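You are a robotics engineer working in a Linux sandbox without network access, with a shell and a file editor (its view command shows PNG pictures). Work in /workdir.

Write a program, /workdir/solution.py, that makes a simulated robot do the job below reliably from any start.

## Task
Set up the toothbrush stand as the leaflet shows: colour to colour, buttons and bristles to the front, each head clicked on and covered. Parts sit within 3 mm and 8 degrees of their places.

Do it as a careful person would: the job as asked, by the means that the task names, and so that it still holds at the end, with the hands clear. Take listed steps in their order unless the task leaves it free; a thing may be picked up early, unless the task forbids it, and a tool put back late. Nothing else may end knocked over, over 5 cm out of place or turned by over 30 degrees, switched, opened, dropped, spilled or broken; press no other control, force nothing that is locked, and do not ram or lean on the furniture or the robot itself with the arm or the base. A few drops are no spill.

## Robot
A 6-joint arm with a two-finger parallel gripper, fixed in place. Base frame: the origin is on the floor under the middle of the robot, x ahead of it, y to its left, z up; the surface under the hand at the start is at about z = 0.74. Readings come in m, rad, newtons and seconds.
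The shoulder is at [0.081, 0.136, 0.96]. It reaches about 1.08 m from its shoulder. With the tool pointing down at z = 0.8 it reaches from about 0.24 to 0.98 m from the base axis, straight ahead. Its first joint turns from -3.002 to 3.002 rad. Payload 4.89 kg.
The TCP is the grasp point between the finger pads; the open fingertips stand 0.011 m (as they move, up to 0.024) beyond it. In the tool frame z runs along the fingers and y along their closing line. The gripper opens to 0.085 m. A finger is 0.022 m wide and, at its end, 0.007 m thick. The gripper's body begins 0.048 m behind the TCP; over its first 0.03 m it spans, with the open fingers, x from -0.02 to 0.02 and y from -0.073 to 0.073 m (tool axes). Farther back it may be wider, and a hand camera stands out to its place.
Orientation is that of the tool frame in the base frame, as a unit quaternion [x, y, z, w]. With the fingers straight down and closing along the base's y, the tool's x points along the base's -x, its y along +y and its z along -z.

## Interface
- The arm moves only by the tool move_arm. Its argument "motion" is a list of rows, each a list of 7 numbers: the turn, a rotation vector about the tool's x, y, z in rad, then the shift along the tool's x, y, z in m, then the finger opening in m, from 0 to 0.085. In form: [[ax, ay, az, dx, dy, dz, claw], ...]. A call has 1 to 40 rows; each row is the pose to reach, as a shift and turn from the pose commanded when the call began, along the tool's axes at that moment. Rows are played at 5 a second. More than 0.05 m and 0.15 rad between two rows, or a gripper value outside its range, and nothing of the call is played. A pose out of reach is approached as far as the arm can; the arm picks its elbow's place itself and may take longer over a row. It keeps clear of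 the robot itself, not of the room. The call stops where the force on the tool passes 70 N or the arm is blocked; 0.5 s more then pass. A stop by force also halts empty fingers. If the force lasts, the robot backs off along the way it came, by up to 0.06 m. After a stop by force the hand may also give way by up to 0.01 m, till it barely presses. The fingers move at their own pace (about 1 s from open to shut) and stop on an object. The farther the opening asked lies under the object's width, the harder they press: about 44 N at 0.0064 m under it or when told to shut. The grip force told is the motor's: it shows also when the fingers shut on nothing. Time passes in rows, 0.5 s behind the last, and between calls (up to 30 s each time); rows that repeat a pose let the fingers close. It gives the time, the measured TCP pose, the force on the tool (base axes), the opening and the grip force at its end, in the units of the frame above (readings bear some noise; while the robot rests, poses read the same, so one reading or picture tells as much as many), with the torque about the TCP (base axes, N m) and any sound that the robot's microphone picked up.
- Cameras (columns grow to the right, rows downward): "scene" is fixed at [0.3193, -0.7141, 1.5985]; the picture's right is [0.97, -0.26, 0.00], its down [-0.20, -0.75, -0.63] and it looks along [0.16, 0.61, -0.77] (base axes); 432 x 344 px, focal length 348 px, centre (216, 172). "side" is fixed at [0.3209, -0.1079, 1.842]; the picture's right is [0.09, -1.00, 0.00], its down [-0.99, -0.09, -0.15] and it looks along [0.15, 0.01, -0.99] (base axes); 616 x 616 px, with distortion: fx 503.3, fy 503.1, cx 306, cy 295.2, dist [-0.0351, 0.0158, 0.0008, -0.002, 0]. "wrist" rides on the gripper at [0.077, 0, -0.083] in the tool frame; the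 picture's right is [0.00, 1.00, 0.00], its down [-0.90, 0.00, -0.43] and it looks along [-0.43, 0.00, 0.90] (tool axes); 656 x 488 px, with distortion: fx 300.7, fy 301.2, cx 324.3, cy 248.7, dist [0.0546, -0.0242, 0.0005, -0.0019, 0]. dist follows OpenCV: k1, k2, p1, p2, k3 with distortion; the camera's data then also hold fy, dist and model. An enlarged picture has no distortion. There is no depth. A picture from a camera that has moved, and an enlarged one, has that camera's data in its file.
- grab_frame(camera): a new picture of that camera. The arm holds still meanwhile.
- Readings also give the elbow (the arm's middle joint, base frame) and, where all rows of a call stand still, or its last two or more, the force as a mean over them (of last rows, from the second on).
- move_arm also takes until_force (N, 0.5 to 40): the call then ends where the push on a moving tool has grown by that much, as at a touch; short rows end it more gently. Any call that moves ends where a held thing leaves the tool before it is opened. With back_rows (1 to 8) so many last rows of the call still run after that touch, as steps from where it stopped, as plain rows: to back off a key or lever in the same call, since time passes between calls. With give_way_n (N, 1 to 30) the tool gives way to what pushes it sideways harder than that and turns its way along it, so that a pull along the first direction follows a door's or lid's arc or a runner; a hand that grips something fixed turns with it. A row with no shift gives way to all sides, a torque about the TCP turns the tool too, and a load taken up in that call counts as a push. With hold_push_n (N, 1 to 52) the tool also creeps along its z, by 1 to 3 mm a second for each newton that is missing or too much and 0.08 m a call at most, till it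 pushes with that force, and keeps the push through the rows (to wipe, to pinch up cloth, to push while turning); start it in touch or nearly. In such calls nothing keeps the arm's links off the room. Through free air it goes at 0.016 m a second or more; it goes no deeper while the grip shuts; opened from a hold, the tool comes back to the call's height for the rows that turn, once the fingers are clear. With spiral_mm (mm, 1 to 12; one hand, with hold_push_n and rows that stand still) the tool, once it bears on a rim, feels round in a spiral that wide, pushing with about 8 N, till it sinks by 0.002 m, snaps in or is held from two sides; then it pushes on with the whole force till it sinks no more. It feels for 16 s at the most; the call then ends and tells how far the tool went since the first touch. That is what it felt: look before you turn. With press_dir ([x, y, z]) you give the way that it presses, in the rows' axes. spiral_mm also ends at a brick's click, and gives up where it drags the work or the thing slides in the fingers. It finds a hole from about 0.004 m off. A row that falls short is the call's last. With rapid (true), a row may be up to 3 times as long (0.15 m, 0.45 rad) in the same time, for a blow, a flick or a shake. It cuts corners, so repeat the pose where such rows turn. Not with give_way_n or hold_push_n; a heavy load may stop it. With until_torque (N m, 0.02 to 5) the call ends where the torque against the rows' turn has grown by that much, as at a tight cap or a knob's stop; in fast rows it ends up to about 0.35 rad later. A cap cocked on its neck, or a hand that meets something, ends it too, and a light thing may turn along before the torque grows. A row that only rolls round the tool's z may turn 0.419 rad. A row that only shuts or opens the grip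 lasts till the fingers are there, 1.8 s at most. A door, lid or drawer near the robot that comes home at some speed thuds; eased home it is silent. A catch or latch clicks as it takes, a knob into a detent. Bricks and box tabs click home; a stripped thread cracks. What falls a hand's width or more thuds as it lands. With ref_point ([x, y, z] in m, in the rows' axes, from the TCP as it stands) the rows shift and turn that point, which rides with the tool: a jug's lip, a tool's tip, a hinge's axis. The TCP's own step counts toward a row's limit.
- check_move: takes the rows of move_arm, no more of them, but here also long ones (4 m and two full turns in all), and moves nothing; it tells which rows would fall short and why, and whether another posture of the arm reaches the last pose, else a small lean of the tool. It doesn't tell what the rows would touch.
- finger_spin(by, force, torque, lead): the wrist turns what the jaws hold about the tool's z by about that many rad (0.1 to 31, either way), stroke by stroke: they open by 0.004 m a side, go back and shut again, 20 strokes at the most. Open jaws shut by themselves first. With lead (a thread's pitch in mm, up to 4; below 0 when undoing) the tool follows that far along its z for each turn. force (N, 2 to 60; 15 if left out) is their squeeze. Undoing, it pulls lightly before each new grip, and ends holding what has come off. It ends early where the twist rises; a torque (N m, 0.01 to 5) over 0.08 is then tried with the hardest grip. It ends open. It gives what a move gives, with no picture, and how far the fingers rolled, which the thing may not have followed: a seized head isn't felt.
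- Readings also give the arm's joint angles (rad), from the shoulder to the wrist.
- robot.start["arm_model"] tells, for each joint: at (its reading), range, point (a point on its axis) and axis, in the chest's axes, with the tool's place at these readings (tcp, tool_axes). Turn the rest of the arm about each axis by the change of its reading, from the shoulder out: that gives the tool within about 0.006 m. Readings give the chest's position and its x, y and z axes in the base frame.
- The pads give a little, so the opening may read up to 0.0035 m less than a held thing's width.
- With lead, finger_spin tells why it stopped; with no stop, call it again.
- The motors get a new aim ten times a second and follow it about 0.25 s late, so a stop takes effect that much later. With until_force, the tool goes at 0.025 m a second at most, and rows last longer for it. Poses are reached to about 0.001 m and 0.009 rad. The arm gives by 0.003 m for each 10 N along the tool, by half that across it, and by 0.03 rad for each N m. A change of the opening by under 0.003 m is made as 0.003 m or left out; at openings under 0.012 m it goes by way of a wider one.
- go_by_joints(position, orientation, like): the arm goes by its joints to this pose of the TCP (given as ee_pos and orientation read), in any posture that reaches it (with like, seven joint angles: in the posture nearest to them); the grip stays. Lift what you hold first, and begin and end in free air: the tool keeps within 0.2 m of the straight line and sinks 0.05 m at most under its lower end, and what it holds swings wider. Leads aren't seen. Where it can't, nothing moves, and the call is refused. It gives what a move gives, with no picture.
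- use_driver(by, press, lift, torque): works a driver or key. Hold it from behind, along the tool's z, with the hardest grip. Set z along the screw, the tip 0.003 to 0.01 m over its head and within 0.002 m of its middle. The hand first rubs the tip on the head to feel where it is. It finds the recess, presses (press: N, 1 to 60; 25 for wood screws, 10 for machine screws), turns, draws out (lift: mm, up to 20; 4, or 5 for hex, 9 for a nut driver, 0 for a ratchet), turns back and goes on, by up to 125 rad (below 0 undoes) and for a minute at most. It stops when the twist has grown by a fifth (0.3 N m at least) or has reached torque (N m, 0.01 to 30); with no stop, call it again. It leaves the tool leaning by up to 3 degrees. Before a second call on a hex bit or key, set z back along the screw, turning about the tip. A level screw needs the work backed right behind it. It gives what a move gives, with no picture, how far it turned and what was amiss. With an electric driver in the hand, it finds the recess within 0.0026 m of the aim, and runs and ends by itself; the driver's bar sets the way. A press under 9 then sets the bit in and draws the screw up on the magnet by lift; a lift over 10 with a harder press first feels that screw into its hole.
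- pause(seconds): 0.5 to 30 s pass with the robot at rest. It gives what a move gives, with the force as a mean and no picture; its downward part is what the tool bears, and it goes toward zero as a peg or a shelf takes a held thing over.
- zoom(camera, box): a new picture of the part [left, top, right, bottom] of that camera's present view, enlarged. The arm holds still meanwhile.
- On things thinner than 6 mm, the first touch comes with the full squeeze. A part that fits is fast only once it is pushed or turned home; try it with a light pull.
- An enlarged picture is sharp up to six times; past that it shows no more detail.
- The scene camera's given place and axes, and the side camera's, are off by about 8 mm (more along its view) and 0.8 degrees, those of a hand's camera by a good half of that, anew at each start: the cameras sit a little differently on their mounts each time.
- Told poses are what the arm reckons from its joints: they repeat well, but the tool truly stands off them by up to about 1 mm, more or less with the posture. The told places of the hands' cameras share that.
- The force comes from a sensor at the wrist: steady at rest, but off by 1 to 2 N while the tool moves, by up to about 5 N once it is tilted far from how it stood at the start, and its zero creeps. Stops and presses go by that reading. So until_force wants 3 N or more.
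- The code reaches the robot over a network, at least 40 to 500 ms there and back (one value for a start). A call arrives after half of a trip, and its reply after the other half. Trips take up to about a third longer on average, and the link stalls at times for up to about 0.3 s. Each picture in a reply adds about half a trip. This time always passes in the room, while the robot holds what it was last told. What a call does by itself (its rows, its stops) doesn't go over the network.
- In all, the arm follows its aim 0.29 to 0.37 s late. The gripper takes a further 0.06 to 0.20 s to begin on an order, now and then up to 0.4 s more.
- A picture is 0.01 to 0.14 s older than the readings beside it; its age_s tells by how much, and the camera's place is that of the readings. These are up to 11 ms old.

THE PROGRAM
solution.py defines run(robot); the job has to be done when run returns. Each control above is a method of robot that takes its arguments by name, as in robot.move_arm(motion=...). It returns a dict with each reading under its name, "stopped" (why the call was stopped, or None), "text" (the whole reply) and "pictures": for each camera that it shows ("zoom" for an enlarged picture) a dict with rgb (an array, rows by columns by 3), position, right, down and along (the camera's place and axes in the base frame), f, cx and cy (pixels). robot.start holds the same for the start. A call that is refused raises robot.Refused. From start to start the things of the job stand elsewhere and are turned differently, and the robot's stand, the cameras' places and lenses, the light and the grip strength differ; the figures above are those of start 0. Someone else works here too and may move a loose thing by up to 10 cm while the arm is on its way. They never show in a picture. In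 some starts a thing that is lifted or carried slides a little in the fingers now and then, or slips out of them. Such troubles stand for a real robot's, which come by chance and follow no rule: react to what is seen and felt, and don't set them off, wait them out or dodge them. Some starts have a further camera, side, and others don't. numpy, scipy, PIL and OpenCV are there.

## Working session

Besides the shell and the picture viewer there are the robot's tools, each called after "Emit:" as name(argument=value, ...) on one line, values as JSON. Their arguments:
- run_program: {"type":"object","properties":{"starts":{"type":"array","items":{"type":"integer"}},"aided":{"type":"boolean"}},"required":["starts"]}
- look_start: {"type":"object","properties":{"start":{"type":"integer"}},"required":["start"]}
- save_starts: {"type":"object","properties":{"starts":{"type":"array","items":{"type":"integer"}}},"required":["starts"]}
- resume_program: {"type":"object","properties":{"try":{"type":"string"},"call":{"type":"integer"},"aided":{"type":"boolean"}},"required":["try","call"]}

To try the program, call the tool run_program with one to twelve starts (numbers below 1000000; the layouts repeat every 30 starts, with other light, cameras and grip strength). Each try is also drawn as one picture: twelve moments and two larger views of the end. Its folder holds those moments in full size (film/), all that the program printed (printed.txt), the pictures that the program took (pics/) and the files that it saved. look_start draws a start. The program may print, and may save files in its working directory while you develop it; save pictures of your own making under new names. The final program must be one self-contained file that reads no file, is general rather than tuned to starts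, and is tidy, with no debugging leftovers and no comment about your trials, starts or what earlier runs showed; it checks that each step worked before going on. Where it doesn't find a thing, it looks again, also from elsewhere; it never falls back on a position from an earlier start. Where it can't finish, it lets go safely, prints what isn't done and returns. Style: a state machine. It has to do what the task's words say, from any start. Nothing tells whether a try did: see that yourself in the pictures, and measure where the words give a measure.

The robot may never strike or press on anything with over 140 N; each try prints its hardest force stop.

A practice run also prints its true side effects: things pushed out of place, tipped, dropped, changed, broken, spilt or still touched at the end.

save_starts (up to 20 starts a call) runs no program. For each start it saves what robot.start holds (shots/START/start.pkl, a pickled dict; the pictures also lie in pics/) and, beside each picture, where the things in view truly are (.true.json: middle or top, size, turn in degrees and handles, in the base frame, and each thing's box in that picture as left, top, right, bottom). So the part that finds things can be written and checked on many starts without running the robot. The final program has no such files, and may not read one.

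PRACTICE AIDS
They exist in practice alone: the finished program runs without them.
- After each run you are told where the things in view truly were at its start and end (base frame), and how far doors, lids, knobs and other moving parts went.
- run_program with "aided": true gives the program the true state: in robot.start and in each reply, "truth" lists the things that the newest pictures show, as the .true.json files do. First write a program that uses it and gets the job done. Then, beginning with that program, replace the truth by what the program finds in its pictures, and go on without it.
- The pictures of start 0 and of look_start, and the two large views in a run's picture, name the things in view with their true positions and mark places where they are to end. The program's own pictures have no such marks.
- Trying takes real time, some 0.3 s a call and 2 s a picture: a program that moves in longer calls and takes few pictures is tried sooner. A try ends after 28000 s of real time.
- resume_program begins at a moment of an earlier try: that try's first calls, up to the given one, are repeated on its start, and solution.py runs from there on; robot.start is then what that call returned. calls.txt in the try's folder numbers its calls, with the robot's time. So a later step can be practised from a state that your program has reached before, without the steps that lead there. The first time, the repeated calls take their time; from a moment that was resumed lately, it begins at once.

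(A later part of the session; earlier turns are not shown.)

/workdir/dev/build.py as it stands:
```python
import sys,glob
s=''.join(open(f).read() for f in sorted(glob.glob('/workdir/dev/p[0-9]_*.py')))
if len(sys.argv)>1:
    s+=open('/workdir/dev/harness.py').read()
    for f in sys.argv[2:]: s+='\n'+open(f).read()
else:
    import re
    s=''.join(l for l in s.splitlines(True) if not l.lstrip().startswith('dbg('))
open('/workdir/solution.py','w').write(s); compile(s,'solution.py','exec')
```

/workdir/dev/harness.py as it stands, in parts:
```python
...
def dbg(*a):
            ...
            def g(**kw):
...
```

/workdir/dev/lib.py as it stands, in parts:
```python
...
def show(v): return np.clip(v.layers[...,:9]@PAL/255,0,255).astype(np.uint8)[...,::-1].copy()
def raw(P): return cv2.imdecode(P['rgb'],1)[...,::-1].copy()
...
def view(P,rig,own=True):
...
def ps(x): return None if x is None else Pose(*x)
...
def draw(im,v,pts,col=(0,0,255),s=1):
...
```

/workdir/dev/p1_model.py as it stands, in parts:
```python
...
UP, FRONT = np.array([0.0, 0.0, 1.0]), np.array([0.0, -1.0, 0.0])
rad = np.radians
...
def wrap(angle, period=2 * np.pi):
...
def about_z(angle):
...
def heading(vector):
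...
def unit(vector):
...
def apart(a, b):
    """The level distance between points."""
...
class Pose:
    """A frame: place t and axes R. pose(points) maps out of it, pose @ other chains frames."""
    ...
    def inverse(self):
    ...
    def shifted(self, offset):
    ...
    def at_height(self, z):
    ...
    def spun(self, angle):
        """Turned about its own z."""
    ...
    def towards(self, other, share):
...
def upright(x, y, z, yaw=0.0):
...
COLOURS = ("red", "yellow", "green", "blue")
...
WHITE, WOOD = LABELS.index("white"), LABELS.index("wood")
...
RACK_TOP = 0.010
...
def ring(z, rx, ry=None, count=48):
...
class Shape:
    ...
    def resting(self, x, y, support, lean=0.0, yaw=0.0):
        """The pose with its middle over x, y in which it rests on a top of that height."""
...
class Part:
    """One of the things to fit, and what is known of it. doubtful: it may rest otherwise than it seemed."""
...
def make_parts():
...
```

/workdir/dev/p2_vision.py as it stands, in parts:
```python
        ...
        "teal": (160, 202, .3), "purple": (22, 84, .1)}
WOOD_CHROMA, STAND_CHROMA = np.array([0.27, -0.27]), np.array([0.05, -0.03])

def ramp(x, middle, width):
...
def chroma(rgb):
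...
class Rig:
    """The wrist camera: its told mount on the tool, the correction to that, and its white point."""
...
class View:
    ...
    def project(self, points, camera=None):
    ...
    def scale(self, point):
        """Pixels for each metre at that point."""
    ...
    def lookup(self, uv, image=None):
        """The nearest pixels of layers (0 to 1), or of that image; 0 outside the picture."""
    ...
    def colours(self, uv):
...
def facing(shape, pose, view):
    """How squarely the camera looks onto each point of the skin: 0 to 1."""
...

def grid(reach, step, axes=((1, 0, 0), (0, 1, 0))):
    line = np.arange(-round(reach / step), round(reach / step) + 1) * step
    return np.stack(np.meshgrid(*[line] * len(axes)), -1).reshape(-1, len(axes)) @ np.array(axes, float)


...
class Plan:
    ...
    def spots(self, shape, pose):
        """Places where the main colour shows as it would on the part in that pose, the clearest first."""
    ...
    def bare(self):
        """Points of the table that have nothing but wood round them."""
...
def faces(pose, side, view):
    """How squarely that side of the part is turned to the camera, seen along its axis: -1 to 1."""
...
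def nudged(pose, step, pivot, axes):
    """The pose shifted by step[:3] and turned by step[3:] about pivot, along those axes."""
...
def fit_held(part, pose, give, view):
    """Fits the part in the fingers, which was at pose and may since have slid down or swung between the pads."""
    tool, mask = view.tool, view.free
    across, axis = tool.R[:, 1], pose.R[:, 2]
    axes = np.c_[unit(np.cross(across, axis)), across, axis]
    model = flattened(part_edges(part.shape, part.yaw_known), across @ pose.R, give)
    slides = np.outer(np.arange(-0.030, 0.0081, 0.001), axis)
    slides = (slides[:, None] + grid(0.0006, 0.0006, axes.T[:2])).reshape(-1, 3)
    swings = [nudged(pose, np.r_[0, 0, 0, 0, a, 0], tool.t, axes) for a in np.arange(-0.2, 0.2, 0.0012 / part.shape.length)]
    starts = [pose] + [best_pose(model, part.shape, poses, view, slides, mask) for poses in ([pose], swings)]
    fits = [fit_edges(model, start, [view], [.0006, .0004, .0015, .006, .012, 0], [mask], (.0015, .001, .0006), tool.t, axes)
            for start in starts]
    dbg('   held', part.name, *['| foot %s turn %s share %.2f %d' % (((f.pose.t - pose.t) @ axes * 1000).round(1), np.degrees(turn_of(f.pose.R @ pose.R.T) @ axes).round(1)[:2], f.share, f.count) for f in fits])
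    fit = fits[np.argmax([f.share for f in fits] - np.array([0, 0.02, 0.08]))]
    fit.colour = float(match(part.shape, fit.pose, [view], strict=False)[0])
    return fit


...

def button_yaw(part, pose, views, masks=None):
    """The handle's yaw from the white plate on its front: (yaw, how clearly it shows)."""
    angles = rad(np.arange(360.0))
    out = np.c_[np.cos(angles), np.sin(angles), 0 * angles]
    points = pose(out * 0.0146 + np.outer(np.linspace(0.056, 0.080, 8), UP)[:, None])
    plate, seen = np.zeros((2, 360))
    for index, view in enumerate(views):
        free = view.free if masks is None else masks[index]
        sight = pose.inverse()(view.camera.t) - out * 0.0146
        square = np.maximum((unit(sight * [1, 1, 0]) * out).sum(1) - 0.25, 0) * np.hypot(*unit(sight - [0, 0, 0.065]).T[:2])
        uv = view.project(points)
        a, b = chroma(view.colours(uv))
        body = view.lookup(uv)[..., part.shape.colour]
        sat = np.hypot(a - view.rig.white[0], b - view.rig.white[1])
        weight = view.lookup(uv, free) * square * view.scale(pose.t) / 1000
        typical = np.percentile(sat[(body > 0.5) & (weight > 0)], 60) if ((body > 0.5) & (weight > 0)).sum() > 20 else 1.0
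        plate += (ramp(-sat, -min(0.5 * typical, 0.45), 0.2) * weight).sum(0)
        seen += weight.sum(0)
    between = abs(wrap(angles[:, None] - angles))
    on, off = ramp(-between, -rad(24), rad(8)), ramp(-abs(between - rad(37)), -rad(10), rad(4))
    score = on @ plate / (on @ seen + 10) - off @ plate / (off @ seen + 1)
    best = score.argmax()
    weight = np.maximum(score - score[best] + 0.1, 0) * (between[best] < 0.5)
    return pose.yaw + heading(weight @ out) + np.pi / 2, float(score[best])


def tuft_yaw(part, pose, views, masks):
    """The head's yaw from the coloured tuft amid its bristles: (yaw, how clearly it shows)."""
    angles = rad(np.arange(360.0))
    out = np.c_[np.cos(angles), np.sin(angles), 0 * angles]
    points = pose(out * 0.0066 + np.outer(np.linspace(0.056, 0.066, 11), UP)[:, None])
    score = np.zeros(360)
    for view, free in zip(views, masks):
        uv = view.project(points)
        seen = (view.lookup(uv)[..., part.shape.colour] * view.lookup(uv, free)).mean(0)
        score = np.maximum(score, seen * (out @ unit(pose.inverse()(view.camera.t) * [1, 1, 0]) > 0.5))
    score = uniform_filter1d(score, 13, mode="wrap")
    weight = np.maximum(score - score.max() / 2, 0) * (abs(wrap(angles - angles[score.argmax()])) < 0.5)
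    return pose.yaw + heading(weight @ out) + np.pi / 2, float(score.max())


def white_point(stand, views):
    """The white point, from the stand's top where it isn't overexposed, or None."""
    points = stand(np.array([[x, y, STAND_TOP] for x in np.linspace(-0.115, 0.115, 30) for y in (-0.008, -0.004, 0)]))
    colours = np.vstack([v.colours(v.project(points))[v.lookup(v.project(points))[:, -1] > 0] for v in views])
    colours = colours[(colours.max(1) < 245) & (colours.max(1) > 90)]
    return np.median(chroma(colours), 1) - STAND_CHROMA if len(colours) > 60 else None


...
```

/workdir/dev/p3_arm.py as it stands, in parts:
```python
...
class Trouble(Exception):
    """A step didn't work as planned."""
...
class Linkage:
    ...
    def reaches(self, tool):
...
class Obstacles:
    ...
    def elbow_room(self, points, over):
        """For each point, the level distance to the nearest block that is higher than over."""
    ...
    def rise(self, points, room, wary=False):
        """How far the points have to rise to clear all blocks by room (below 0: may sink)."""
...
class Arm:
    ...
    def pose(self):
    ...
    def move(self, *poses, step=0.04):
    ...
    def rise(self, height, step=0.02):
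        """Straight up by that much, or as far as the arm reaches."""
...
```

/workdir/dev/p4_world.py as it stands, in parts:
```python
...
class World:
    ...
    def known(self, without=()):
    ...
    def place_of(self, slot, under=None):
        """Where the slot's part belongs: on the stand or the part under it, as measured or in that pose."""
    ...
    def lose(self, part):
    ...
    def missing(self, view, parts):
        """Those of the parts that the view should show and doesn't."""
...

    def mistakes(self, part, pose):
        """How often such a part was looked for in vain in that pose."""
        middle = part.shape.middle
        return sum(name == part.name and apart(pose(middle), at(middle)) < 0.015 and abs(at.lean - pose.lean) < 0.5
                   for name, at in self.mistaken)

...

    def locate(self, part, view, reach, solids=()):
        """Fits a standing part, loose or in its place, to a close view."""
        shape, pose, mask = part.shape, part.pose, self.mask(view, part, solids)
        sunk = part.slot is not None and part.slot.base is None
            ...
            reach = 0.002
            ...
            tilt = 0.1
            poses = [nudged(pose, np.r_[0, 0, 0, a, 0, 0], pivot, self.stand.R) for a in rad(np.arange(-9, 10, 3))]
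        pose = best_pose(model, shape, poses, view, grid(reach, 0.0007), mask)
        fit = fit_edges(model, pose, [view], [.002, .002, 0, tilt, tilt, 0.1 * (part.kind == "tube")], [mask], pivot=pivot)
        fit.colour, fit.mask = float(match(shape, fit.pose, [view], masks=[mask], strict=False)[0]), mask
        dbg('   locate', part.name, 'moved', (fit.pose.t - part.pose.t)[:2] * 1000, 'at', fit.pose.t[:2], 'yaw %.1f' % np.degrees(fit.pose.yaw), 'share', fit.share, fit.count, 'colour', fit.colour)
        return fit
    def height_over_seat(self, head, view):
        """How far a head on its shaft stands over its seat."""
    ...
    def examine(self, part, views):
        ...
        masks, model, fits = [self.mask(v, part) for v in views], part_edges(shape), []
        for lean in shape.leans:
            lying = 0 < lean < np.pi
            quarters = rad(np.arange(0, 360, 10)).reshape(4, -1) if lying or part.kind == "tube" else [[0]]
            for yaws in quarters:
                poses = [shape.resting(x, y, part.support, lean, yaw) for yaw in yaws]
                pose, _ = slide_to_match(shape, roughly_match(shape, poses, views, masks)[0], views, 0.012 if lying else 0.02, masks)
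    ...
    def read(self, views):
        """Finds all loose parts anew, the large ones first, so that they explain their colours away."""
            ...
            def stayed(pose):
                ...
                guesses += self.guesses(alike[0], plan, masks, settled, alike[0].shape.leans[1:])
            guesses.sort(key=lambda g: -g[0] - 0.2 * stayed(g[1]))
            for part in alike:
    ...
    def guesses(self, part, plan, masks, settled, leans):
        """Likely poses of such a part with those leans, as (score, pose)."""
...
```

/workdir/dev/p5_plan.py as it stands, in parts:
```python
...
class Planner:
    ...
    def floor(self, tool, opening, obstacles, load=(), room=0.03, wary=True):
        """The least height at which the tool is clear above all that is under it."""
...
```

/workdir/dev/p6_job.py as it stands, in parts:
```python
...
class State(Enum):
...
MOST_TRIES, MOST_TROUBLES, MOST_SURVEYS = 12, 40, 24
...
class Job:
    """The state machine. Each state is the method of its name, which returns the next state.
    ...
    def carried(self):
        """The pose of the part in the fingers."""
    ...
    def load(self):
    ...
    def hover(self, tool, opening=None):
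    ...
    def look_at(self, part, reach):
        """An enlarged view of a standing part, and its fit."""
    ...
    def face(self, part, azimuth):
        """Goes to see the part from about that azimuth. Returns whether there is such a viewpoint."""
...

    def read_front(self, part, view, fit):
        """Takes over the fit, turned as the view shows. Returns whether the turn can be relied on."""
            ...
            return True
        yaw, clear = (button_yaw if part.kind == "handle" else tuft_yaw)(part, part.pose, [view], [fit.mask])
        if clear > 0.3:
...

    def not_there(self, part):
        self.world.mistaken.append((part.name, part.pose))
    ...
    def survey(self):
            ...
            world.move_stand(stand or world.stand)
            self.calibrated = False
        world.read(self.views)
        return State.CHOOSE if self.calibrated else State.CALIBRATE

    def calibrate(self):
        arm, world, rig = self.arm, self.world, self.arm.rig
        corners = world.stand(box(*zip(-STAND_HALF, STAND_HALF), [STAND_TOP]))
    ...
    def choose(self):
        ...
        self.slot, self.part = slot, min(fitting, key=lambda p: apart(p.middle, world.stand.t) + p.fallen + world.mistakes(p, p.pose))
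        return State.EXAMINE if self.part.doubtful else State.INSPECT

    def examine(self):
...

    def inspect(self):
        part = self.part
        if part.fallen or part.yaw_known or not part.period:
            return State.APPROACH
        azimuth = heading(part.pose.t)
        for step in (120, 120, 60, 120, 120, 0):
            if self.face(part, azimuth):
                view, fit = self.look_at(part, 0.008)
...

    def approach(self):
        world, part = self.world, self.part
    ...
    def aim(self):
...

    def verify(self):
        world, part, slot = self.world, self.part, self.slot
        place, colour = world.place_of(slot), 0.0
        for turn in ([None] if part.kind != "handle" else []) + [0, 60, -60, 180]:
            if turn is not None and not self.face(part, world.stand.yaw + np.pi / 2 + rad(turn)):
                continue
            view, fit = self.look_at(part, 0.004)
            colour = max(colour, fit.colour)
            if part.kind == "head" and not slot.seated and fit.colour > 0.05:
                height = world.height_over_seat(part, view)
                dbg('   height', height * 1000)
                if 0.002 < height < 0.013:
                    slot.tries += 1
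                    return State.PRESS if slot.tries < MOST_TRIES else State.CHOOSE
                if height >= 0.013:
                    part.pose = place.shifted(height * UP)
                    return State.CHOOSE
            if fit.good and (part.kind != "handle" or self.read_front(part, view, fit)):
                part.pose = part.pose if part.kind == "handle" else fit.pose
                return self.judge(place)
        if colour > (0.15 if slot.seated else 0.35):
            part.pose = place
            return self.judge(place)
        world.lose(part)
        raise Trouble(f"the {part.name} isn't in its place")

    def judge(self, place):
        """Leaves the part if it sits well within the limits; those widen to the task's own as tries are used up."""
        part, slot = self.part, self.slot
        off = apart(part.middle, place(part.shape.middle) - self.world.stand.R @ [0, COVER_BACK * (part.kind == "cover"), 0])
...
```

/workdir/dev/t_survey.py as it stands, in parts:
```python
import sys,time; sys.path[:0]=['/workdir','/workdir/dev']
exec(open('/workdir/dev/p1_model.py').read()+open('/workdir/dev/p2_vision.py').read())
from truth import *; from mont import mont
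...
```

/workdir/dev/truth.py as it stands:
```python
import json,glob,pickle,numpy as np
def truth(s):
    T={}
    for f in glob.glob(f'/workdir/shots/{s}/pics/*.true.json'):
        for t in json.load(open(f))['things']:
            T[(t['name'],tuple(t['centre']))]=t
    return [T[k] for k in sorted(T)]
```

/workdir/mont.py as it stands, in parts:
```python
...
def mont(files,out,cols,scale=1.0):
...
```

View /tmp/m.png

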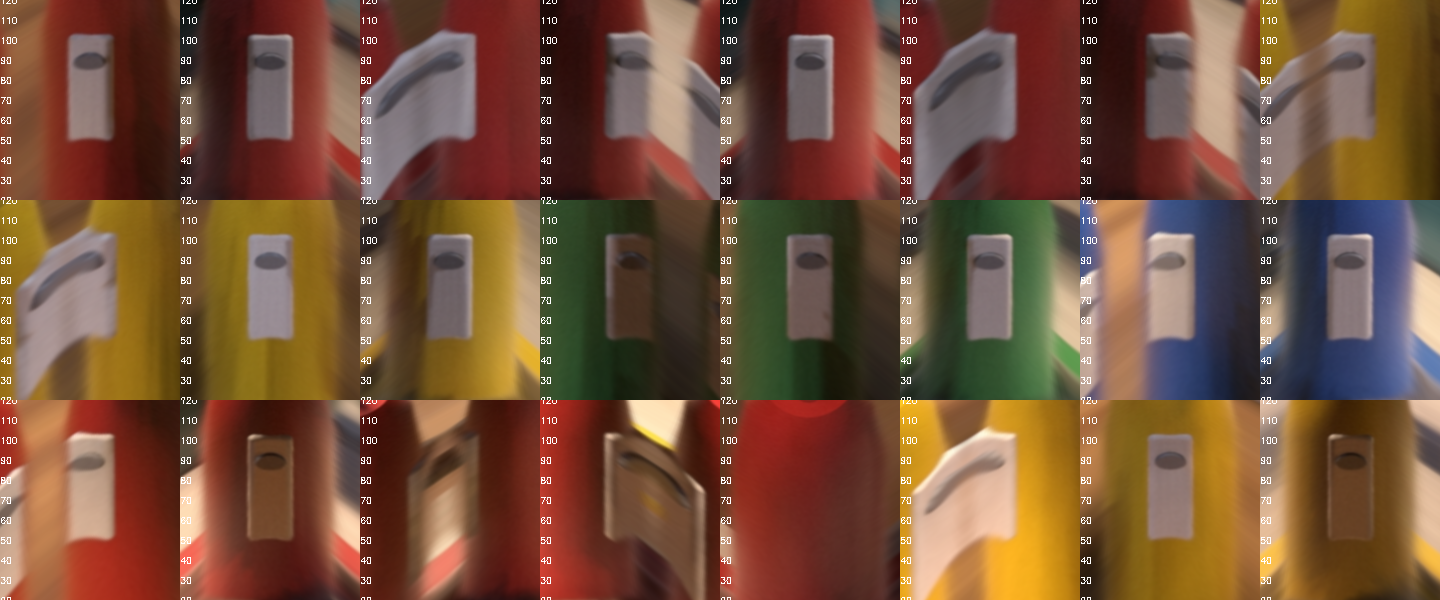

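```bash
cd /workdir && python3 - <<'EOF'
p='dev/p2_vision.py'; s=open(p).read()
old=s[s.index("def button_yaw("):s.index("def tuft_yaw(")]
new='''def button_yaw(part, pose, view, mask):
    """The handle's yaw from the white plate on its front: (yaw, how clearly it shows).

    The plate is told from the body right under and over it, which is lit in the same way.
    """
    angles = rad(np.arange(360.0))
    out = np.c_[np.cos(angles), np.sin(angles), 0 * angles]
    seen = ramp((unit((pose.inverse()(view.camera.t) - 0.0146 * out) * [1, 1, 0]) * out).sum(1), 0.55, 0.5)
    pallor = []
    for radius, heights in ((0.0146, np.linspace(0.056, 0.080, 8)), (0.0143, np.r_[0.036:0.047:0.002, 0.108:0.113:0.002])):
        uv = view.project(pose(out * radius + np.outer(heights, UP)[:, None]))
        free = view.lookup(uv, mask)
        pallor.append((np.log(view.colours(uv) + 6) @ PALLOR[part.colour] * free).sum(0) / (free.sum(0) + 1e-6))
        seen = seen * ramp(free.mean(0), 0.3, 0.2)
    contrast = pallor[0] - pallor[1]
    between = abs(wrap(angles[:, None] - angles))
    on, off = ramp(-between, -rad(24), rad(8)), ramp(-abs(between - rad(37)), -rad(10), rad(4))
    full = max((on @ (contrast * seen) / (on @ seen + 4)).max(), 0.4)
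    plate = ramp(contrast / full, 0.55, 0.5) * seen
    score = on @ plate / (on @ seen + 10) - off @ plate / (off @ seen + 1)
    best = score.argmax()
    weight = np.maximum(score - score[best] + 0.1, 0) * (between[best] < 0.5)
    return pose.yaw + heading(weight @ out) + np.pi / 2, float(score[best])


'''
s=s.replace(old,new)
old=s[s.index("def tuft_yaw("):s.index("def white_point(")]
new='''def tuft_yaw(part, pose, view, mask):
    """The head's yaw from the coloured tuft amid its bristles: (yaw, how clearly it shows)."""
    angles = rad(np.arange(360.0))
    out = np.c_[np.cos(angles), np.sin(angles), 0 * angles]
    uv = view.project(pose(out * 0.0066 + np.outer(np.linspace(0.056, 0.066, 11), UP)[:, None]))
    score = (view.lookup(uv)[..., part.shape.colour] * view.lookup(uv, mask)).mean(0)
    score = uniform_filter1d(score * (out @ unit(pose.inverse()(view.camera.t) * [1, 1, 0]) > 0.5), 13, mode="wrap")
    weight = np.maximum(score - score.max() / 2, 0) * (abs(wrap(angles - angles[score.argmax()])) < 0.5)
    return pose.yaw + heading(weight @ out) + np.pi / 2, float(score.max())


'''
s=s.replace(old,new)
s=s.replace('''WOOD_CHROMA, STAND_CHROMA''','''# Weights of log red, green and blue that grow from each colour towards white.
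PALLOR = {"red": (-1, .7, .3), "yellow": (-.4, -.6, 1), "green": (.7, -1, .3), "blue": (1, 0, -1)}
WOOD_CHROMA, STAND_CHROMA''',1)
open(p,'w').write(s)
p='dev/p6_job.py'; s=open(p).read()
s=s.replace("(part, part.pose, [view], [fit.mask])","(part, part.pose, view, fit.mask)")
open(p,'w').write(s)
EOF
cd dev; cat > t_btn.py <<'EOF'
from lib import *
D=pickle.load(open('/tmp/btn.pkl','rb')); parts=make_parts(); R={'handle':[],'head':[]}
for d in D:
    v=view(d['P'],Rig(d['st'])); p=parts[d['part']]; pose=ps(d['pose']); true=upright(*pose.t,rad(d['yaw']))
    y,c=(button_yaw if p.kind=='handle' else tuft_yaw)(p,pose,v,d['mask'].astype(np.float32))
    R[p.kind].append((faces(true,FRONT,v),faces(upright(*pose.t,y),FRONT,v),np.degrees(wrap(y-true.yaw)),c,d['run'][:3]+d['run'][9:],d['call'],d['tag'],p.colour))
for k,r in R.items():
    A=np.array([x[:4] for x in r]); print(k,len(r))
    for lo,hi in((.95,1.01),(.8,.95),(.62,.8),(.4,.62),(0,.4),(-1.01,0)):
        m=(A[:,0]>lo)&(A[:,0]<=hi)
        if m.any(): print('  true faces',lo,hi,m.sum(),'err mean %.1f sd %.1f max %.1f'%(A[m,2].mean(),A[m,2].std(),abs(A[m,2]).max()),'clear',np.percentile(A[m,3],[0,10,50,100]).round(2))
    for x in r:
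        if x[3]>.3 and x[1]>.62 and abs(x[2])>3 or x[0]>.8 and x[3]<.45: print('   ',np.round(x[:4],2),*x[4:])
EOF
python3 t_btn.py
```

```text
handle 271
  true faces 0.95 1.01 130 err mean 0.0 sd 0.6 max 1.9 clear [0.48 0.77 0.78 0.8 ]
  true faces 0.8 0.95 71 err mean 0.2 sd 1.2 max 2.9 clear [0.44 0.72 0.77 0.79]
  true faces 0.62 0.8 40 err mean -0.1 sd 2.2 max 5.7 clear [0.28 0.57 0.72 0.77]
  true faces 0.4 0.62 17 err mean 0.5 sd 5.6 max 15.5 clear [0.12 0.5  0.61 0.69]
  true faces 0 0.4 7 err mean 7.4 sd 47.3 max 115.5 clear [0.   0.02 0.33 0.64]
  true faces -1.01 0 6 err mean -22.1 sd 105.1 max 149.1 clear [0.   0.   0.   0.13]
    [0.58 0.62 3.21 0.67] 02232 142 verify red
    [0.66 0.7  3.14 0.72] 02232 167 inspect yellow
    [ 0.81  0.84 -2.88  0.44] 02234 142 approach green
    [ 0.61  0.66 -3.7   0.69] 02333 140 inspect green
    [ 0.79  0.84 -4.44  0.45] 02333 143 approach green
    [0.57 0.64 4.75 0.58] 02339 155 inspect blue
    [  0.19   0.8  115.48   0.33] 02347 151 verify yellow
    [  0.51   0.72 -15.52   0.67] 02347 202 verify blue
    [  0.28   0.7  -27.89   0.64] 02347 222 verify blue
    [  0.03   0.69 -41.95   0.48] 02347 242 verify blue
head 187
  true faces 0.95 1.01 132 err mean -0.1 sd 1.2 max 5.8 clear [0.08 0.69 0.91 1.  ]
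  true faces 0.8 0.95 41 err mean -1.1 sd 1.5 max 4.8 clear [0.55 0.58 0.84 1.  ]
  true faces 0.62 0.8 9 err mean -1.8 sd 1.0 max 2.9 clear [0.7  0.79 0.89 0.91]
  true faces 0.4 0.62 5 err mean -2.4 sd 6.0 max 9.0 clear [0.18 0.23 0.6  0.88]
    [1.   1.   3.7  0.79] 01930 176 approach red
    [0.57 0.63 4.03 0.88] 01931 248 inspect green
    [ 0.83  0.87 -4.76  0.74] 02238 198 inspect yellow
    [ 0.92  0.94 -3.05  0.9 ] 02333 200 inspect yellow
    [1.   1.   3.41 0.91] 02343 338 verify yellow
    [ 0.87  0.9  -3.75  0.89] 02344 223 inspect yellow
    [ 1.    1.   -0.04  0.08] 02347 314 verify yellow
    [ 0.92  0.94 -3.1   0.56] 02347 317 inspect green
    [1.   0.99 5.85 0.24] 02347 342 verify green
```

```bash
cd /workdir/dev && cp /tmp/btn.pkl /tmp/btn1.pkl && python3 mk_btn.py 019 020 021 022 023 && cat > t_unw.py <<'EOF'
from lib import *
D=pickle.load(open('/tmp/btn.pkl','rb')); parts=make_parts(); ims=[]; R=[]
for d in D:
    if d['part']<4: continue
    v=view(d['P'],Rig(d['st'])); pose=upright(*d['pose'][0],rad(d['yaw'])); y,c=tuft_yaw(parts[d['part']],pose,v,d['mask'].astype(np.float32))
    R.append((c,faces(pose,FRONT,v),d,v,pose))
R.sort(key=lambda r:r[0])
for c,fc,d,v,pose in R[:24]:
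    uv=v.project(pose([0,0,.058])); s=v.scale(pose.t)*.016
    im=cv2.getRectSubPix(raw(d['P']),(int(2*s),int(2*s)),tuple(uv.astype(float))); im=cv2.resize(im,(180,180),interpolation=cv2.INTER_CUBIC)
    cv2.putText(im,'%.2f f%.2f %s %s'%(c,fc,d['run'][9:],parts[d['part']].colour[0]),(2,12),0,.4,(255,255,255),1); ims.append(im)
mont(ims,'/tmp/m.png',8,1)
EOF
python3 t_unw.py
```

```text
494
```

View /tmp/m.png

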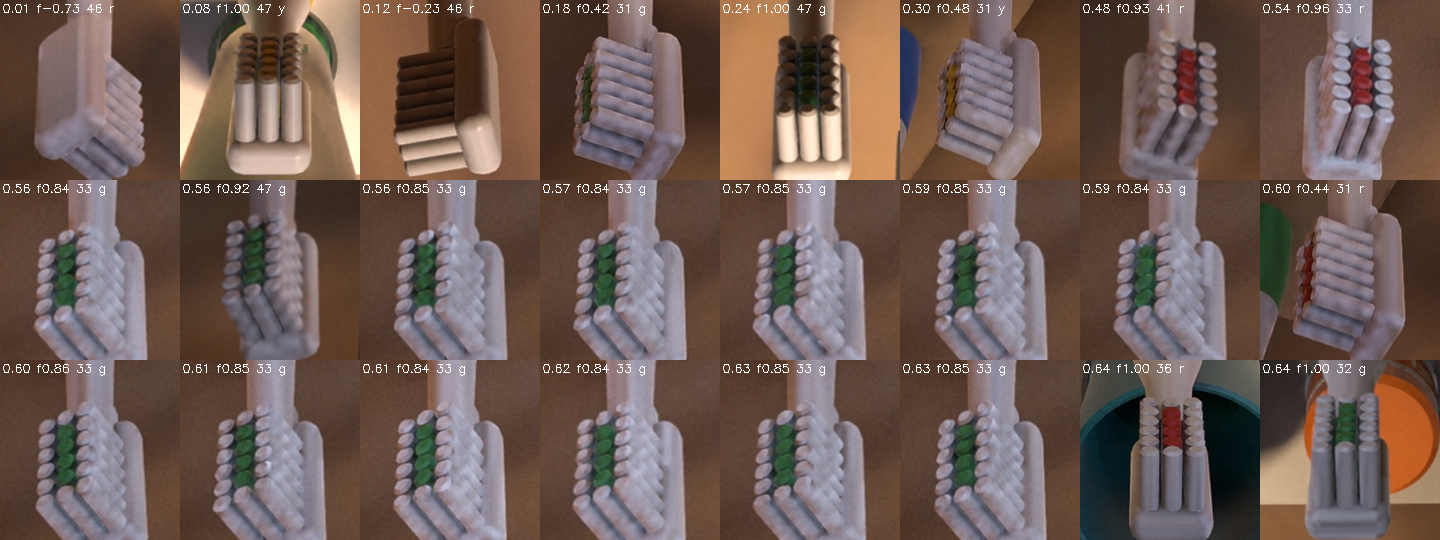

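```bash
cd /workdir && python3 - <<'EOF'
p='dev/p2_vision.py'; s=open(p).read()
old=s[s.index("def button_yaw("):s.index("def white_point(")]
new='''AROUND = ring(0, 1.0, count=360)


def pallor(part, view, mask, radius, heights):
    """For each degree round the part: how near to white it is at those heights, and how well that is seen."""
    uv = view.project(part.pose(AROUND * radius + np.outer(heights, UP)[:, None]))
    free = view.lookup(uv, mask)
    square = (unit((part.pose.inverse()(view.camera.t) - radius * AROUND) * [1, 1, 0]) * AROUND).sum(1)
    pale = (np.log(view.colours(uv) + 6) @ PALLOR[part.colour] * free).sum(0) / (free.sum(0) + 1e-6)
    return pale, ramp(square, 0.55, 0.5) * ramp(free.mean(0), 0.3, 0.2)


def front_yaw(part, score, band):
    """The yaw at which the part's front lies at the score's peak, and that peak."""
    weight = np.maximum(score - score.max() + band, 0) * (AROUND @ AROUND[score.argmax()] > 0.88)
    return part.pose.yaw + heading(weight @ AROUND) + np.pi / 2, float(score.max())


def button_yaw(part, view, mask):
    """A handle's yaw, and how clearly it shows: its plate is paler than the body under and over it."""
    plate, seen = pallor(part, view, mask, 0.0146, np.linspace(0.056, 0.080, 8))
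    body, also = pallor(part, view, mask, 0.0143, np.r_[0.036:0.047:0.002, 0.108:0.113:0.002])
    seen = np.minimum(seen, also)
    between = np.arccos(np.clip(AROUND @ AROUND.T, -1, 1))
    on, off = ramp(-between, -rad(24), rad(8)), ramp(-abs(between - rad(37)), -rad(10), rad(4))
    full = max((on @ ((plate - body) * seen) / (on @ seen + 4)).max(), 0.4)
    plate = ramp((plate - body) / full, 0.55, 0.5) * seen
    return front_yaw(part, on @ plate / (on @ seen + 10) - off @ plate / (off @ seen + 1), 0.1)


def tuft_yaw(part, view, mask):
    """A head's yaw, and how clearly it shows: its coloured tuft stands between white bristles."""
    pale, seen = pallor(part, view, mask, 0.0066, np.linspace(0.056, 0.066, 11))
    pale = uniform_filter1d(pale, 13, mode="wrap")
    score = (np.minimum(np.roll(pale, 30), np.roll(pale, -30)) - pale) * seen
    return front_yaw(part, score, max(score.max() / 2, 0.01))


'''
s=s.replace(old,new)
open(p,'w').write(s)
p='dev/p6_job.py'; s=open(p).read()
s=s.replace("(part, part.pose, view, fit.mask)","(part, view, fit.mask)")
open(p,'w').write(s)
EOF
cd dev; sed -i "s/y,c=(button_yaw if p.kind=='handle' else tuft_yaw)(p,pose,v/p.pose=pose; y,c=(button_yaw if p.kind=='handle' else tuft_yaw)(p,v/; s/x\[1\]>.62 and abs(x\[2\])>3/x[1]>.8 and abs(x[2])>3.5/" t_btn.py; python3 t_btn.py
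```

```text
handle 290
  true faces 0.95 1.01 138 err mean -0.0 sd 0.7 max 1.9 clear [0.48 0.77 0.78 0.8 ]
  true faces 0.8 0.95 79 err mean 0.1 sd 1.2 max 2.9 clear [0.44 0.72 0.77 0.79]
  true faces 0.62 0.8 41 err mean -0.1 sd 2.2 max 5.7 clear [0.28 0.58 0.72 0.77]
  true faces 0.4 0.62 18 err mean 0.2 sd 5.5 max 15.5 clear [0.12 0.52 0.61 0.69]
  true faces 0 0.4 7 err mean 7.4 sd 47.3 max 115.5 clear [0.   0.02 0.33 0.64]
  true faces -1.01 0 7 err mean -28.5 sd 98.5 max 149.1 clear [0.   0.   0.   0.13]
    [ 0.81  0.84 -2.88  0.44] 02234 142 approach green
    [ 0.79  0.84 -4.44  0.45] 02333 143 approach green
    [  0.19   0.8  115.48   0.33] 02347 151 verify yellow
head 204
  true faces 0.95 1.01 143 err mean -0.3 sd 0.9 max 3.8 clear [0.28 0.42 0.94 1.29]
  true faces 0.8 0.95 45 err mean -1.2 sd 1.0 max 3.7 clear [0.29 0.32 0.79 1.15]
  true faces 0.62 0.8 9 err mean -3.2 sd 0.9 max 5.0 clear [0.3  0.38 0.46 1.17]
  true faces 0.4 0.62 5 err mean -1.0 sd 4.7 max 5.4 clear [0.05 0.09 0.24 0.37]
  true faces -1.01 0 2 err mean -18.9 sd 103.2 max 122.1 clear [0.03 0.03 0.03 0.03]
    [1.   1.   0.03 0.43] 01935 253 inspect green
    [ 1.    1.   -0.46  0.44] 02232 351 approach green
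    [ 0.84  0.85 -0.41  0.38] 02234 231 inspect green
    [0.99 0.99 0.1  0.42] 02236 227 inspect green
    [ 1.    1.   -1.1   0.39] 02238 249 verify green
    [ 0.88  0.89 -1.62  0.39] 02241 223 inspect green
    [ 1.    1.   -0.88  0.44] 02241 249 verify green
    [ 0.98  0.97 -1.26  0.42] 02242 226 inspect green
    [ 0.79  0.83 -3.56  0.4 ] 02246 228 inspect green
    [0.86 0.85 0.51 0.34] 02333 227 inspect green
    [ 1.    1.   -0.81  0.38] 02333 230 approach green
    [0.85 0.84 0.16 0.32] 02333 232 inspect green
    [ 1.    1.   -0.99  0.38] 02333 235 approach green
    [ 0.85  0.85 -0.37  0.29] 02333 237 inspect green
    [ 1.    1.   -1.28  0.38] 02333 240 approach green
    [ 0.84  0.84 -0.28  0.32] 02333 242 inspect green
    [ 1.    1.   -0.26  0.38] 02333 245 approach green
    [ 0.85  0.85 -0.77  0.32] 02333 247 inspect green
    [ 1.    1.   -0.45  0.38] 02333 250 approach green
    [0.84 0.84 0.2  0.34] 02333 252 inspect green
    [ 1.    1.   -0.76  0.38] 02333 255 approach green
    [0.85 0.85 0.02 0.3 ] 02333 257 inspect green
    [ 1.    1.   -0.83  0.38] 02333 260 approach green
    [ 0.84  0.85 -1.36  0.34] 02333 262 inspect green
    [ 1.    1.   -1.11  0.37] 02333 265 approach green
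    [0.85 0.84 0.61 0.35] 02333 267 inspect green
    [ 1.    1.   -0.95  0.38] 02333 270 approach green
    [0.84 0.84 0.01 0.34] 02333 272 inspect green
    [ 1.    1.   -1.27  0.38] 02333 275 approach green
    [ 0.84  0.85 -0.6   0.3 ] 02333 277 inspect green
    [ 1.    1.   -1.1   0.39] 02333 280 approach green
    [0.85 0.84 0.4  0.32] 02333 282 inspect green
    [ 1.    1.   -0.99  0.37] 02333 285 approach green
    [1.   0.99 3.81 1.16] 02343 338 verify yellow
    [ 0.8   0.84 -3.7   0.48] 02344 247 inspect green
    [ 0.92  0.94 -3.22  0.44] 02347 317 inspect green
    [1.   1.   2.12 0.28] 02347 342 verify green
```

```bash
cd /workdir && python3 - <<'EOF'
p='dev/p2_vision.py'; s=open(p).read()
s=s.replace('''    score = (np.minimum(np.roll(pale, 30), np.roll(pale, -30)) - pale) * seen
''','''    score = 2 * (np.minimum(np.roll(pale, 30), np.roll(pale, -30)) - pale) * seen
''')
s=s.replace('''def grid(reach, step''','''def foreign(shape, pose, view, mask):
    """The share of a handle's or head's coloured skin on which another of their four colours shows."""
    uv = view.project(pose(shape.skin))
    weight = view.lookup(uv, mask) * facing(shape, pose, view) * (shape.labels == shape.colour)
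    return np.delete(weight @ view.lookup(uv)[:, :len(COLOURS)], shape.colour).max() / (weight.sum() + 0.5)


def grid(reach, step''',1)
open(p,'w').write(s)
EOF
cd dev; cat > t3.py <<'EOF'
from lib import *
import lib
D=pickle.load(open('/tmp/btn.pkl','rb')); parts=make_parts(); F=[];W=[];S=[]
for d in D:
    v=view(d['P'],Rig(d['st'])); p=parts[d['part']]; pose=ps(d['pose']); m=d['mask'].astype(np.float32); tag=(d['run'],d['call'],p.name)
    F.append((round(foreign(p.shape,pose,v,m),2),tag))
    q=parts[d['part']//4*4+(d['part']+1)%4]; W.append((round(foreign(q.shape,pose,v,m),2),tag))
    if p.kind=='head':
        p.pose=upright(*pose.t,rad(d['yaw'])); pale,seen=pallor(p,v,m,.0066,np.linspace(.056,.066,11)); pale=uniform_filter1d(pale,13,mode='wrap')
        sc=2*(np.minimum(np.roll(pale,30),np.roll(pale,-30))-pale)*seen; S.append((round(sc[AROUND@FRONT<.75].max(),2),tag))
print(sorted(F)[-6:]); print(sorted(W)[:6]); print(sorted(S)[-6:])
EOF
python3 t3.py | sed 's/np.float64//g'
```

```text
[((0.11), ('023_start47', 158, 'green handle')), ((0.14), ('022_start38', 228, 'green head')), ((0.14), ('023_start37', 207, 'green handle')), ((0.19), ('023_start47', 342, 'green head')), ((0.23), ('019_start31', 251, 'green head')), ((0.69), ('019_start31', 248, 'green head'))]
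[((0.34), ('022_start41', 140, 'green handle')), ((0.39), ('021_start41', 470, 'red handle')), ((0.39), ('022_start46', 143, 'green handle')), ((0.41), ('019_start30', 104, 'red handle')), ((0.42), ('022_start38', 104, 'red handle')), ((0.45), ('019_start30', 140, 'green handle'))]
[((0.12), ('023_start40', 202, 'yellow head')), ((0.15), ('019_start30', 247, 'blue head')), ((0.17), ('019_start31', 189, 'red head')), ((0.17), ('019_start31', 217, 'yellow head')), ((0.18), ('021_start33', 384, 'red head')), ((0.2), ('022_start42', 201, 'yellow head'))]
```

```bash
cd /workdir/dev; cat > t3.py <<'EOF'
from lib import *
D=pickle.load(open('/tmp/btn.pkl','rb')); parts=make_parts(); ims=[]
for d in D:
    if (d['run'],d['call']) in(('019_start31',248),('019_start31',251)):
        v=view(d['P'],Rig(d['st'])); im=raw(d['P']); im[d['mask']==0]//=2; draw(im,v,ps(d['pose'])(parts[d['part']].shape.skin)); ims+=[im,show(v)]
mont(ims,'/tmp/m.png',4,.55)
EOF
python3 t3.py
```

```text
(no output)
```

View /tmp/m.png

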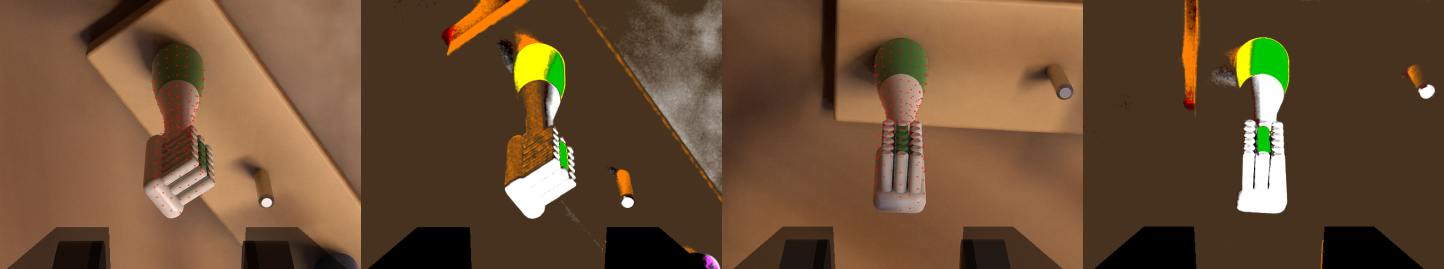

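```bash
cd /workdir && python3 - <<'EOF'
p='dev/p2_vision.py'; s=open(p).read()
old=s[s.index("def foreign("):s.index("def grid(reach")]
s=s.replace(old,'')
s=s.replace('''def white_point(stand''','''def collar_colour(part, view, mask):
    """The colour of a head's collar, judged against its white neck, which is lit in the same way."""
    shape, uv = part.shape, view.project(part.pose(part.shape.skin))
    weight = view.lookup(uv, mask) * facing(shape, part.pose, view) ** 2 + 1e-9
    tints = np.array(chroma(view.colours(uv)))
    collar, neck = (np.average(tints, 1, weight * group) for group in (shape.labels != WHITE, shape.labels == WHITE))
    hue = np.degrees(heading(collar - neck))
    return min(COLLAR_HUES, key=lambda colour: abs(wrap(hue - COLLAR_HUES[colour], 360))), hue


def white_point(stand''',1)
s=s.replace('''# Weights of log red''','''COLLAR_HUES = {"red": -5, "yellow": -80, "green": -135, "blue": 125}
# Weights of log red''',1)
open(p,'w').write(s)
EOF
cd dev; cat > t3.py <<'EOF'
from lib import *
import collections
D=pickle.load(open('/tmp/btn.pkl','rb')); parts=make_parts(); H=collections.defaultdict(list)
for d in D:
    if d['part']<4: continue
    v=view(d['P'],Rig(d['st'])); p=parts[d['part']]; p.pose=ps(d['pose']); m=d['mask'].astype(np.float32)
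    c,h=collar_colour(p,v,m); H[p.colour].append(h)
    if c!=p.colour: print(d['run'],d['call'],p.name,c,h)
for k,h in H.items(): print(k,len(h),np.percentile(h,[0,5,50,95,100]).round())
EOF
python3 t3.py
```

```text
red 72 [-24. -20. -14.  -7.  -6.]
yellow 56 [-85. -84. -83. -81. -80.]
green 73 [-141. -140. -133. -125. -121.]
blue 3 [121. 121. 125. 128. 129.]
```

```bash
cd /workdir && python3 - <<'EOF'
p='dev/p2_vision.py'; s=open(p).read()
s=s.replace("COLLAR_HUES[colour], 360))), hue","COLLAR_HUES[colour], 360)))").replace('"red": -5, "yellow": -80, "green": -135','"red": -14, "yellow": -83, "green": -133')
s=s.replace("np.arange(-0.030, 0.0081, 0.001)","np.arange(-0.030, 0.0121, 0.001)")
open(p,'w').write(s)

p='dev/p4_world.py'; s=open(p).read()
s=s.replace('''            poses = [nudged(pose, np.r_[0, 0, 0, a, 0, 0], pivot, self.stand.R) for a in rad(np.arange(-9, 10, 3))]
''','''            poses = [nudged(pose, np.r_[0, 0, 0, a, 0, 0], pivot, self.stand.R) for a in rad(np.arange(-9, 10, 3))]
        elif part.slot is None:
            poses = [pose.at_height(z) for z in self.supports(part)]
''')
s=s.replace('''    def locate(self''','''    def supports(self, part):
        """The heights of what a loose part may stand on."""
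        on_table = part.support < self.table + RACK_TOP + 0.002
        return [self.table, self.table + RACK_TOP] if part.kind == "head" and on_table else [part.support]

    def locate(self''')
s=s.replace('''        for lean in shape.leans:
            lying = 0 < lean < np.pi
''','''        for lean, support in product(shape.leans, self.supports(part)):
            lying = 0 < lean < np.pi
''').replace("shape.resting(x, y, part.support, lean, yaw)","shape.resting(x, y, support, lean, yaw)")
s=s.replace('''            guesses.sort(key=lambda g: -g[0] - 0.2 * stayed(g[1]))''','''            guesses.sort(key=lambda g: -g[0] - 0.2 * (self.upset and stayed(g[1])))''')
open(p,'w').write(s)

p='dev/p6_job.py'; s=open(p).read()
old=s[s.index("    def read_front(self"):s.index("    def not_there(self")]
new='''    def find_front(self, part, azimuth):
        """Looks at a standing part from that azimuth, and on from all round, till its turn is sure."""
        part.yaw_known, failures = False, 0
        for step in (120, 120, 60, 120, 120, 60, 0):
            if failures < 2 and self.face(part, azimuth):
                view, fit = self.look_at(part, 0.008)
                failures += not fit.good
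                if fit.good:
                    part.pose = fit.pose
                    if part.kind == "head" and collar_colour(part, view, fit.mask) != part.colour:
                        return False
                    yaw, clear = FRONT_READERS[part.kind](part, view, fit.mask)
                    dbg('   front', np.degrees(wrap(yaw)), clear, faces(part.pose.spun(yaw - part.pose.yaw), FRONT, view))
                    if clear > 0.35:
                        part.pose = part.pose.spun(yaw - part.pose.yaw)
                        part.yaw_known = part.kind == "tube" or clear > 0.42 and faces(part.pose, FRONT, view) > 0.8
                        if part.yaw_known:
                            return True
                        if abs(wrap(yaw + np.pi / 2 - azimuth)) > rad(10):
                            azimuth, step = yaw + np.pi / 2, 0
            azimuth += rad(step)
        return False

'''
s=s.replace(old,new)
old=s[s.index("    def inspect(self"):s.index("    def approach(self")]
new='''    def inspect(self):
        part = self.part
        if part.period and not (part.fallen or part.yaw_known or self.find_front(part, heading(part.pose.t))):
            raise self.not_there(part)
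        return State.APPROACH

'''
s=s.replace(old,new)
old=s[s.index("    def verify(self"):s.index("    def judge(self")]
new='''    def verify(self):
        world, part, slot = self.world, self.part, self.slot
        place, front, colour = world.place_of(slot), world.stand.yaw + np.pi / 2, 0.0
        part.doubtful = False
        if part.kind == "handle" and self.find_front(part, front):
            return self.judge(place)
        for turn in (None, 0, 60, -60) if part.kind != "handle" else ():
            if turn is not None and not self.face(part, front + rad(turn)):
                continue
            view, fit = self.look_at(part, 0.004)
            colour = max(colour, fit.colour)
            if part.kind == "head" and not slot.seated and fit.colour > 0.05:
                height = world.height_over_seat(part, view)
                dbg('   height', height * 1000)
                if 0.002 < height < 0.013:
                    slot.tries += 1
                    return State.PRESS if slot.tries < MOST_TRIES else State.CHOOSE
                if height >= 0.013:
                    part.pose = place.shifted(height * UP)
                    return State.CHOOSE
            if fit.good:
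                part.pose = fit.pose
                return self.judge(place)
        if slot.seated and slot.tries > 1 and colour > 0.15:
            return self.judge(place)
        part.doubtful, slot.done = True, False
        raise Trouble(f"the {part.name} can't be made out in its place")

'''
s=s.replace(old,new)
s=s.replace('''        return State.EXAMINE if self.part.doubtful else State.INSPECT
''','''        if self.part.doubtful:
            return State.VERIFY if slot.part else State.EXAMINE
        return State.INSPECT
''')
s=s.replace('''            self.calibrated = False
        world.read(self.views)
''','''            self.calibrated = False
        for part in world.placed:
            if part.doubtful and self.calibrated and not world.shows(part, self.views):
                world.lose(part)
        world.read(self.views)
''')
open(p,'w').write(s)
EOF
grep -n "FRONT_READERS" dev/p*.py | head
```

```text
dev/p6_job.py:140:                    yaw, clear = FRONT_READERS[part.kind](part, view, fit.mask)
```

```bash
cd /workdir && python3 - <<'EOF'
p='dev/p6_job.py'; s=open(p).read()
old=s[s.index("    def find_front(self"):s.index("    def not_there(self")]
new='''    def find_front(self, part, azimuth):
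        """Looks at a standing part from that azimuth, and on from all round. Returns whether its turn is sure."""
        part.yaw_known, failures = False, 0
        for step in (120, 120, 60, 120, 120, 60, 0):
            seen_from, azimuth = azimuth, azimuth + rad(step)
            if part.yaw_known or failures == 2 or not self.face(part, seen_from):
                continue
            view, fit = self.look_at(part, 0.008)
            if not fit.good:
                failures += 1
                continue
            part.pose, part.yaw_known = fit.pose, part.kind == "tube"
            if part.kind == "head" and collar_colour(part, view, fit.mask) != part.colour:
                break
            if part.kind != "tube":
                yaw, clear = (button_yaw if part.kind == "handle" else tuft_yaw)(part, view, fit.mask)
                part.pose = part.pose.spun(yaw - part.pose.yaw)
                part.yaw_known = clear > 0.42 and faces(part.pose, FRONT, view) > 0.8
                dbg('   front', np.degrees(wrap(yaw)), clear, faces(part.pose, FRONT, view))
                if clear > 0.3 and abs(wrap(yaw + np.pi / 2 - seen_from)) > rad(10):
                    azimuth = yaw + np.pi / 2
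        return part.yaw_known

'''
s=s.replace(old,new)
old=s[s.index("    def verify(self"):s.index("    def judge(self")]
new='''    def verify(self):
        world, part, slot = self.world, self.part, self.slot
        place, front = world.place_of(slot), world.stand.yaw + np.pi / 2
        part.doubtful = slot.done = False
        if part.kind == "handle" and self.find_front(part, front):
            return self.judge(place)
        for turn in () if part.kind == "handle" else (None, 0, 60, -60):
            if turn is not None and not self.face(part, front + rad(turn)):
                continue
            view, fit = self.look_at(part, 0.004)
            if part.kind == "head" and not slot.seated and fit.colour > 0.05:
                height = world.height_over_seat(part, view)
                dbg('   height', height * 1000)
                if 0.002 < height < 0.013:
                    slot.tries += 1
                    return State.PRESS if slot.tries < MOST_TRIES else State.CHOOSE
                if height >= 0.013:
                    part.pose = place.shifted(height * UP)
                    return State.CHOOSE
            if fit.good:
                part.pose = fit.pose
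                return self.judge(place)
        part.pose, part.yaw_known, part.doubtful = Pose(place.t, self.place.R), True, True
        raise Trouble(f"the {part.name} can't be made out in its place")

'''
s=s.replace(old,new)
s=s.replace("part.pose, part.yaw_known, part.doubtful = Pose(place.t, self.place.R), True, True","part.pose, part.yaw_known, part.doubtful = place, True, True")
s=s.replace('''        for part in world.placed:
            if part.doubtful and self.calibrated and not world.shows(part, self.views):
                world.lose(part)
        world.read(self.views)
''','''        else:
            world.settle_doubts(self.views)
        world.read(self.views)
''')
open(p,'w').write(s)
p='dev/p4_world.py'; s=open(p).read()
s=s.replace('''    def mistakes(self''','''    def settle_doubts(self, views):
        """A part that couldn't be made out in its place counts as there if it was felt to go home and the survey shows it."""
        for part in [p for p in self.placed if p.doubtful]:
            if part.slot and part.slot.seated and sum(len(self.missing(view, [part])) for view in views) < 2:
                part.doubtful, part.slot.done = False, True
            else:
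                self.lose(part)

    def mistakes(self''',1)
open(p,'w').write(s)
EOF
cat > dev/x_fly.py <<'EOF'
# practice only: let parts go in flight at several heights and speeds, and note where they end
_n=[0]; _carry=Job.carry
_ORDER=['left cup','right cup','floss','tube','red handle','yellow handle','green handle','blue handle']
def _k(self):
    arm,w,part=self.arm,self.world,self.part
    rng=np.random.default_rng(int(arm.robot.start['pictures']['wrist']['rgb'].sum())+_n[0]); _n[0]+=1
    k=(int(arm.robot.start['pictures']['wrist']['rgb'].sum())+_n[0])%4
    height,step=((.19,.04),(.19,.015),(.03,.04),(.03,.015))[k]
    ob=self.obstacles; spots=w.bare[abs(apart(w.bare,[0,0])-.6)<.2]; free=ob.elbow_room(spots,w.table)
    for i in np.argsort(-free+rng.uniform(0,.02,len(free))):
        tool=self.plan.tool(Pose([*spots[i],w.table+height],self.carried.R)); d=about_z(rng.uniform(0,6.3))[:,0]
        a,b=tool.shifted(-2.5*step*d),tool.shifted(2.5*step*d)
        if all(arm.links.reaches(t) and self.planner.floor(t,.085,ob,self.load,.012,False)<t.t[2] for t in(a,tool,b)): break
    self.hover(a); arm.move(a)
    back=arm.aim.inverse(); P=[a.towards(b,s/5) for s in range(1,6)]
    rows=[[0,0,0,*map(float,(back@p).t),float(arm.asked if j<1 else min(arm.asked+.03,.085))] for j,p in enumerate(P)]
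    arm.reply=arm.robot.move_arm(motion=rows); arm.asked=rows[-1][-1]; arm.aim=arm.pose; self.holding=False
    arm.rise(.15); arm.robot.pause(seconds=6)
    T=arm.robot.grab_frame(camera='scene')['truth']; key={'handle':part.colour+' toothbrush h'}.get(part.kind,part.kind)
    T=[t for t in T if key in t['name'] and 'centre' in t and not any(p is not part and p.kind==part.kind and apart(p.middle,t['centre'])<.01 for p in w.known())]
    t=min(T,key=lambda t:apart(t['centre'],spots[i])) if T else None
    dbg('FLY',part.kind,height,step,'free %.2f'%free[i],t and 'dist %.3f tilt %s z %.2f'%(apart(t['centre'],spots[i]),t.get('tilt'),t['centre'][2]))
    part.pose=None; self.slot.tries=99
    if t and t['centre'][2]>.7: w.others.append(Part('x',part.shape,pose=part.shape.resting(*t['centre'][:2],w.table)))
    return State.CHOOSE if _n[0]<8 else State.DONE
Job.carry=_k
EOF
python3 dev/build.py debug dev/x_fly.py
```

```text
(no output)
```

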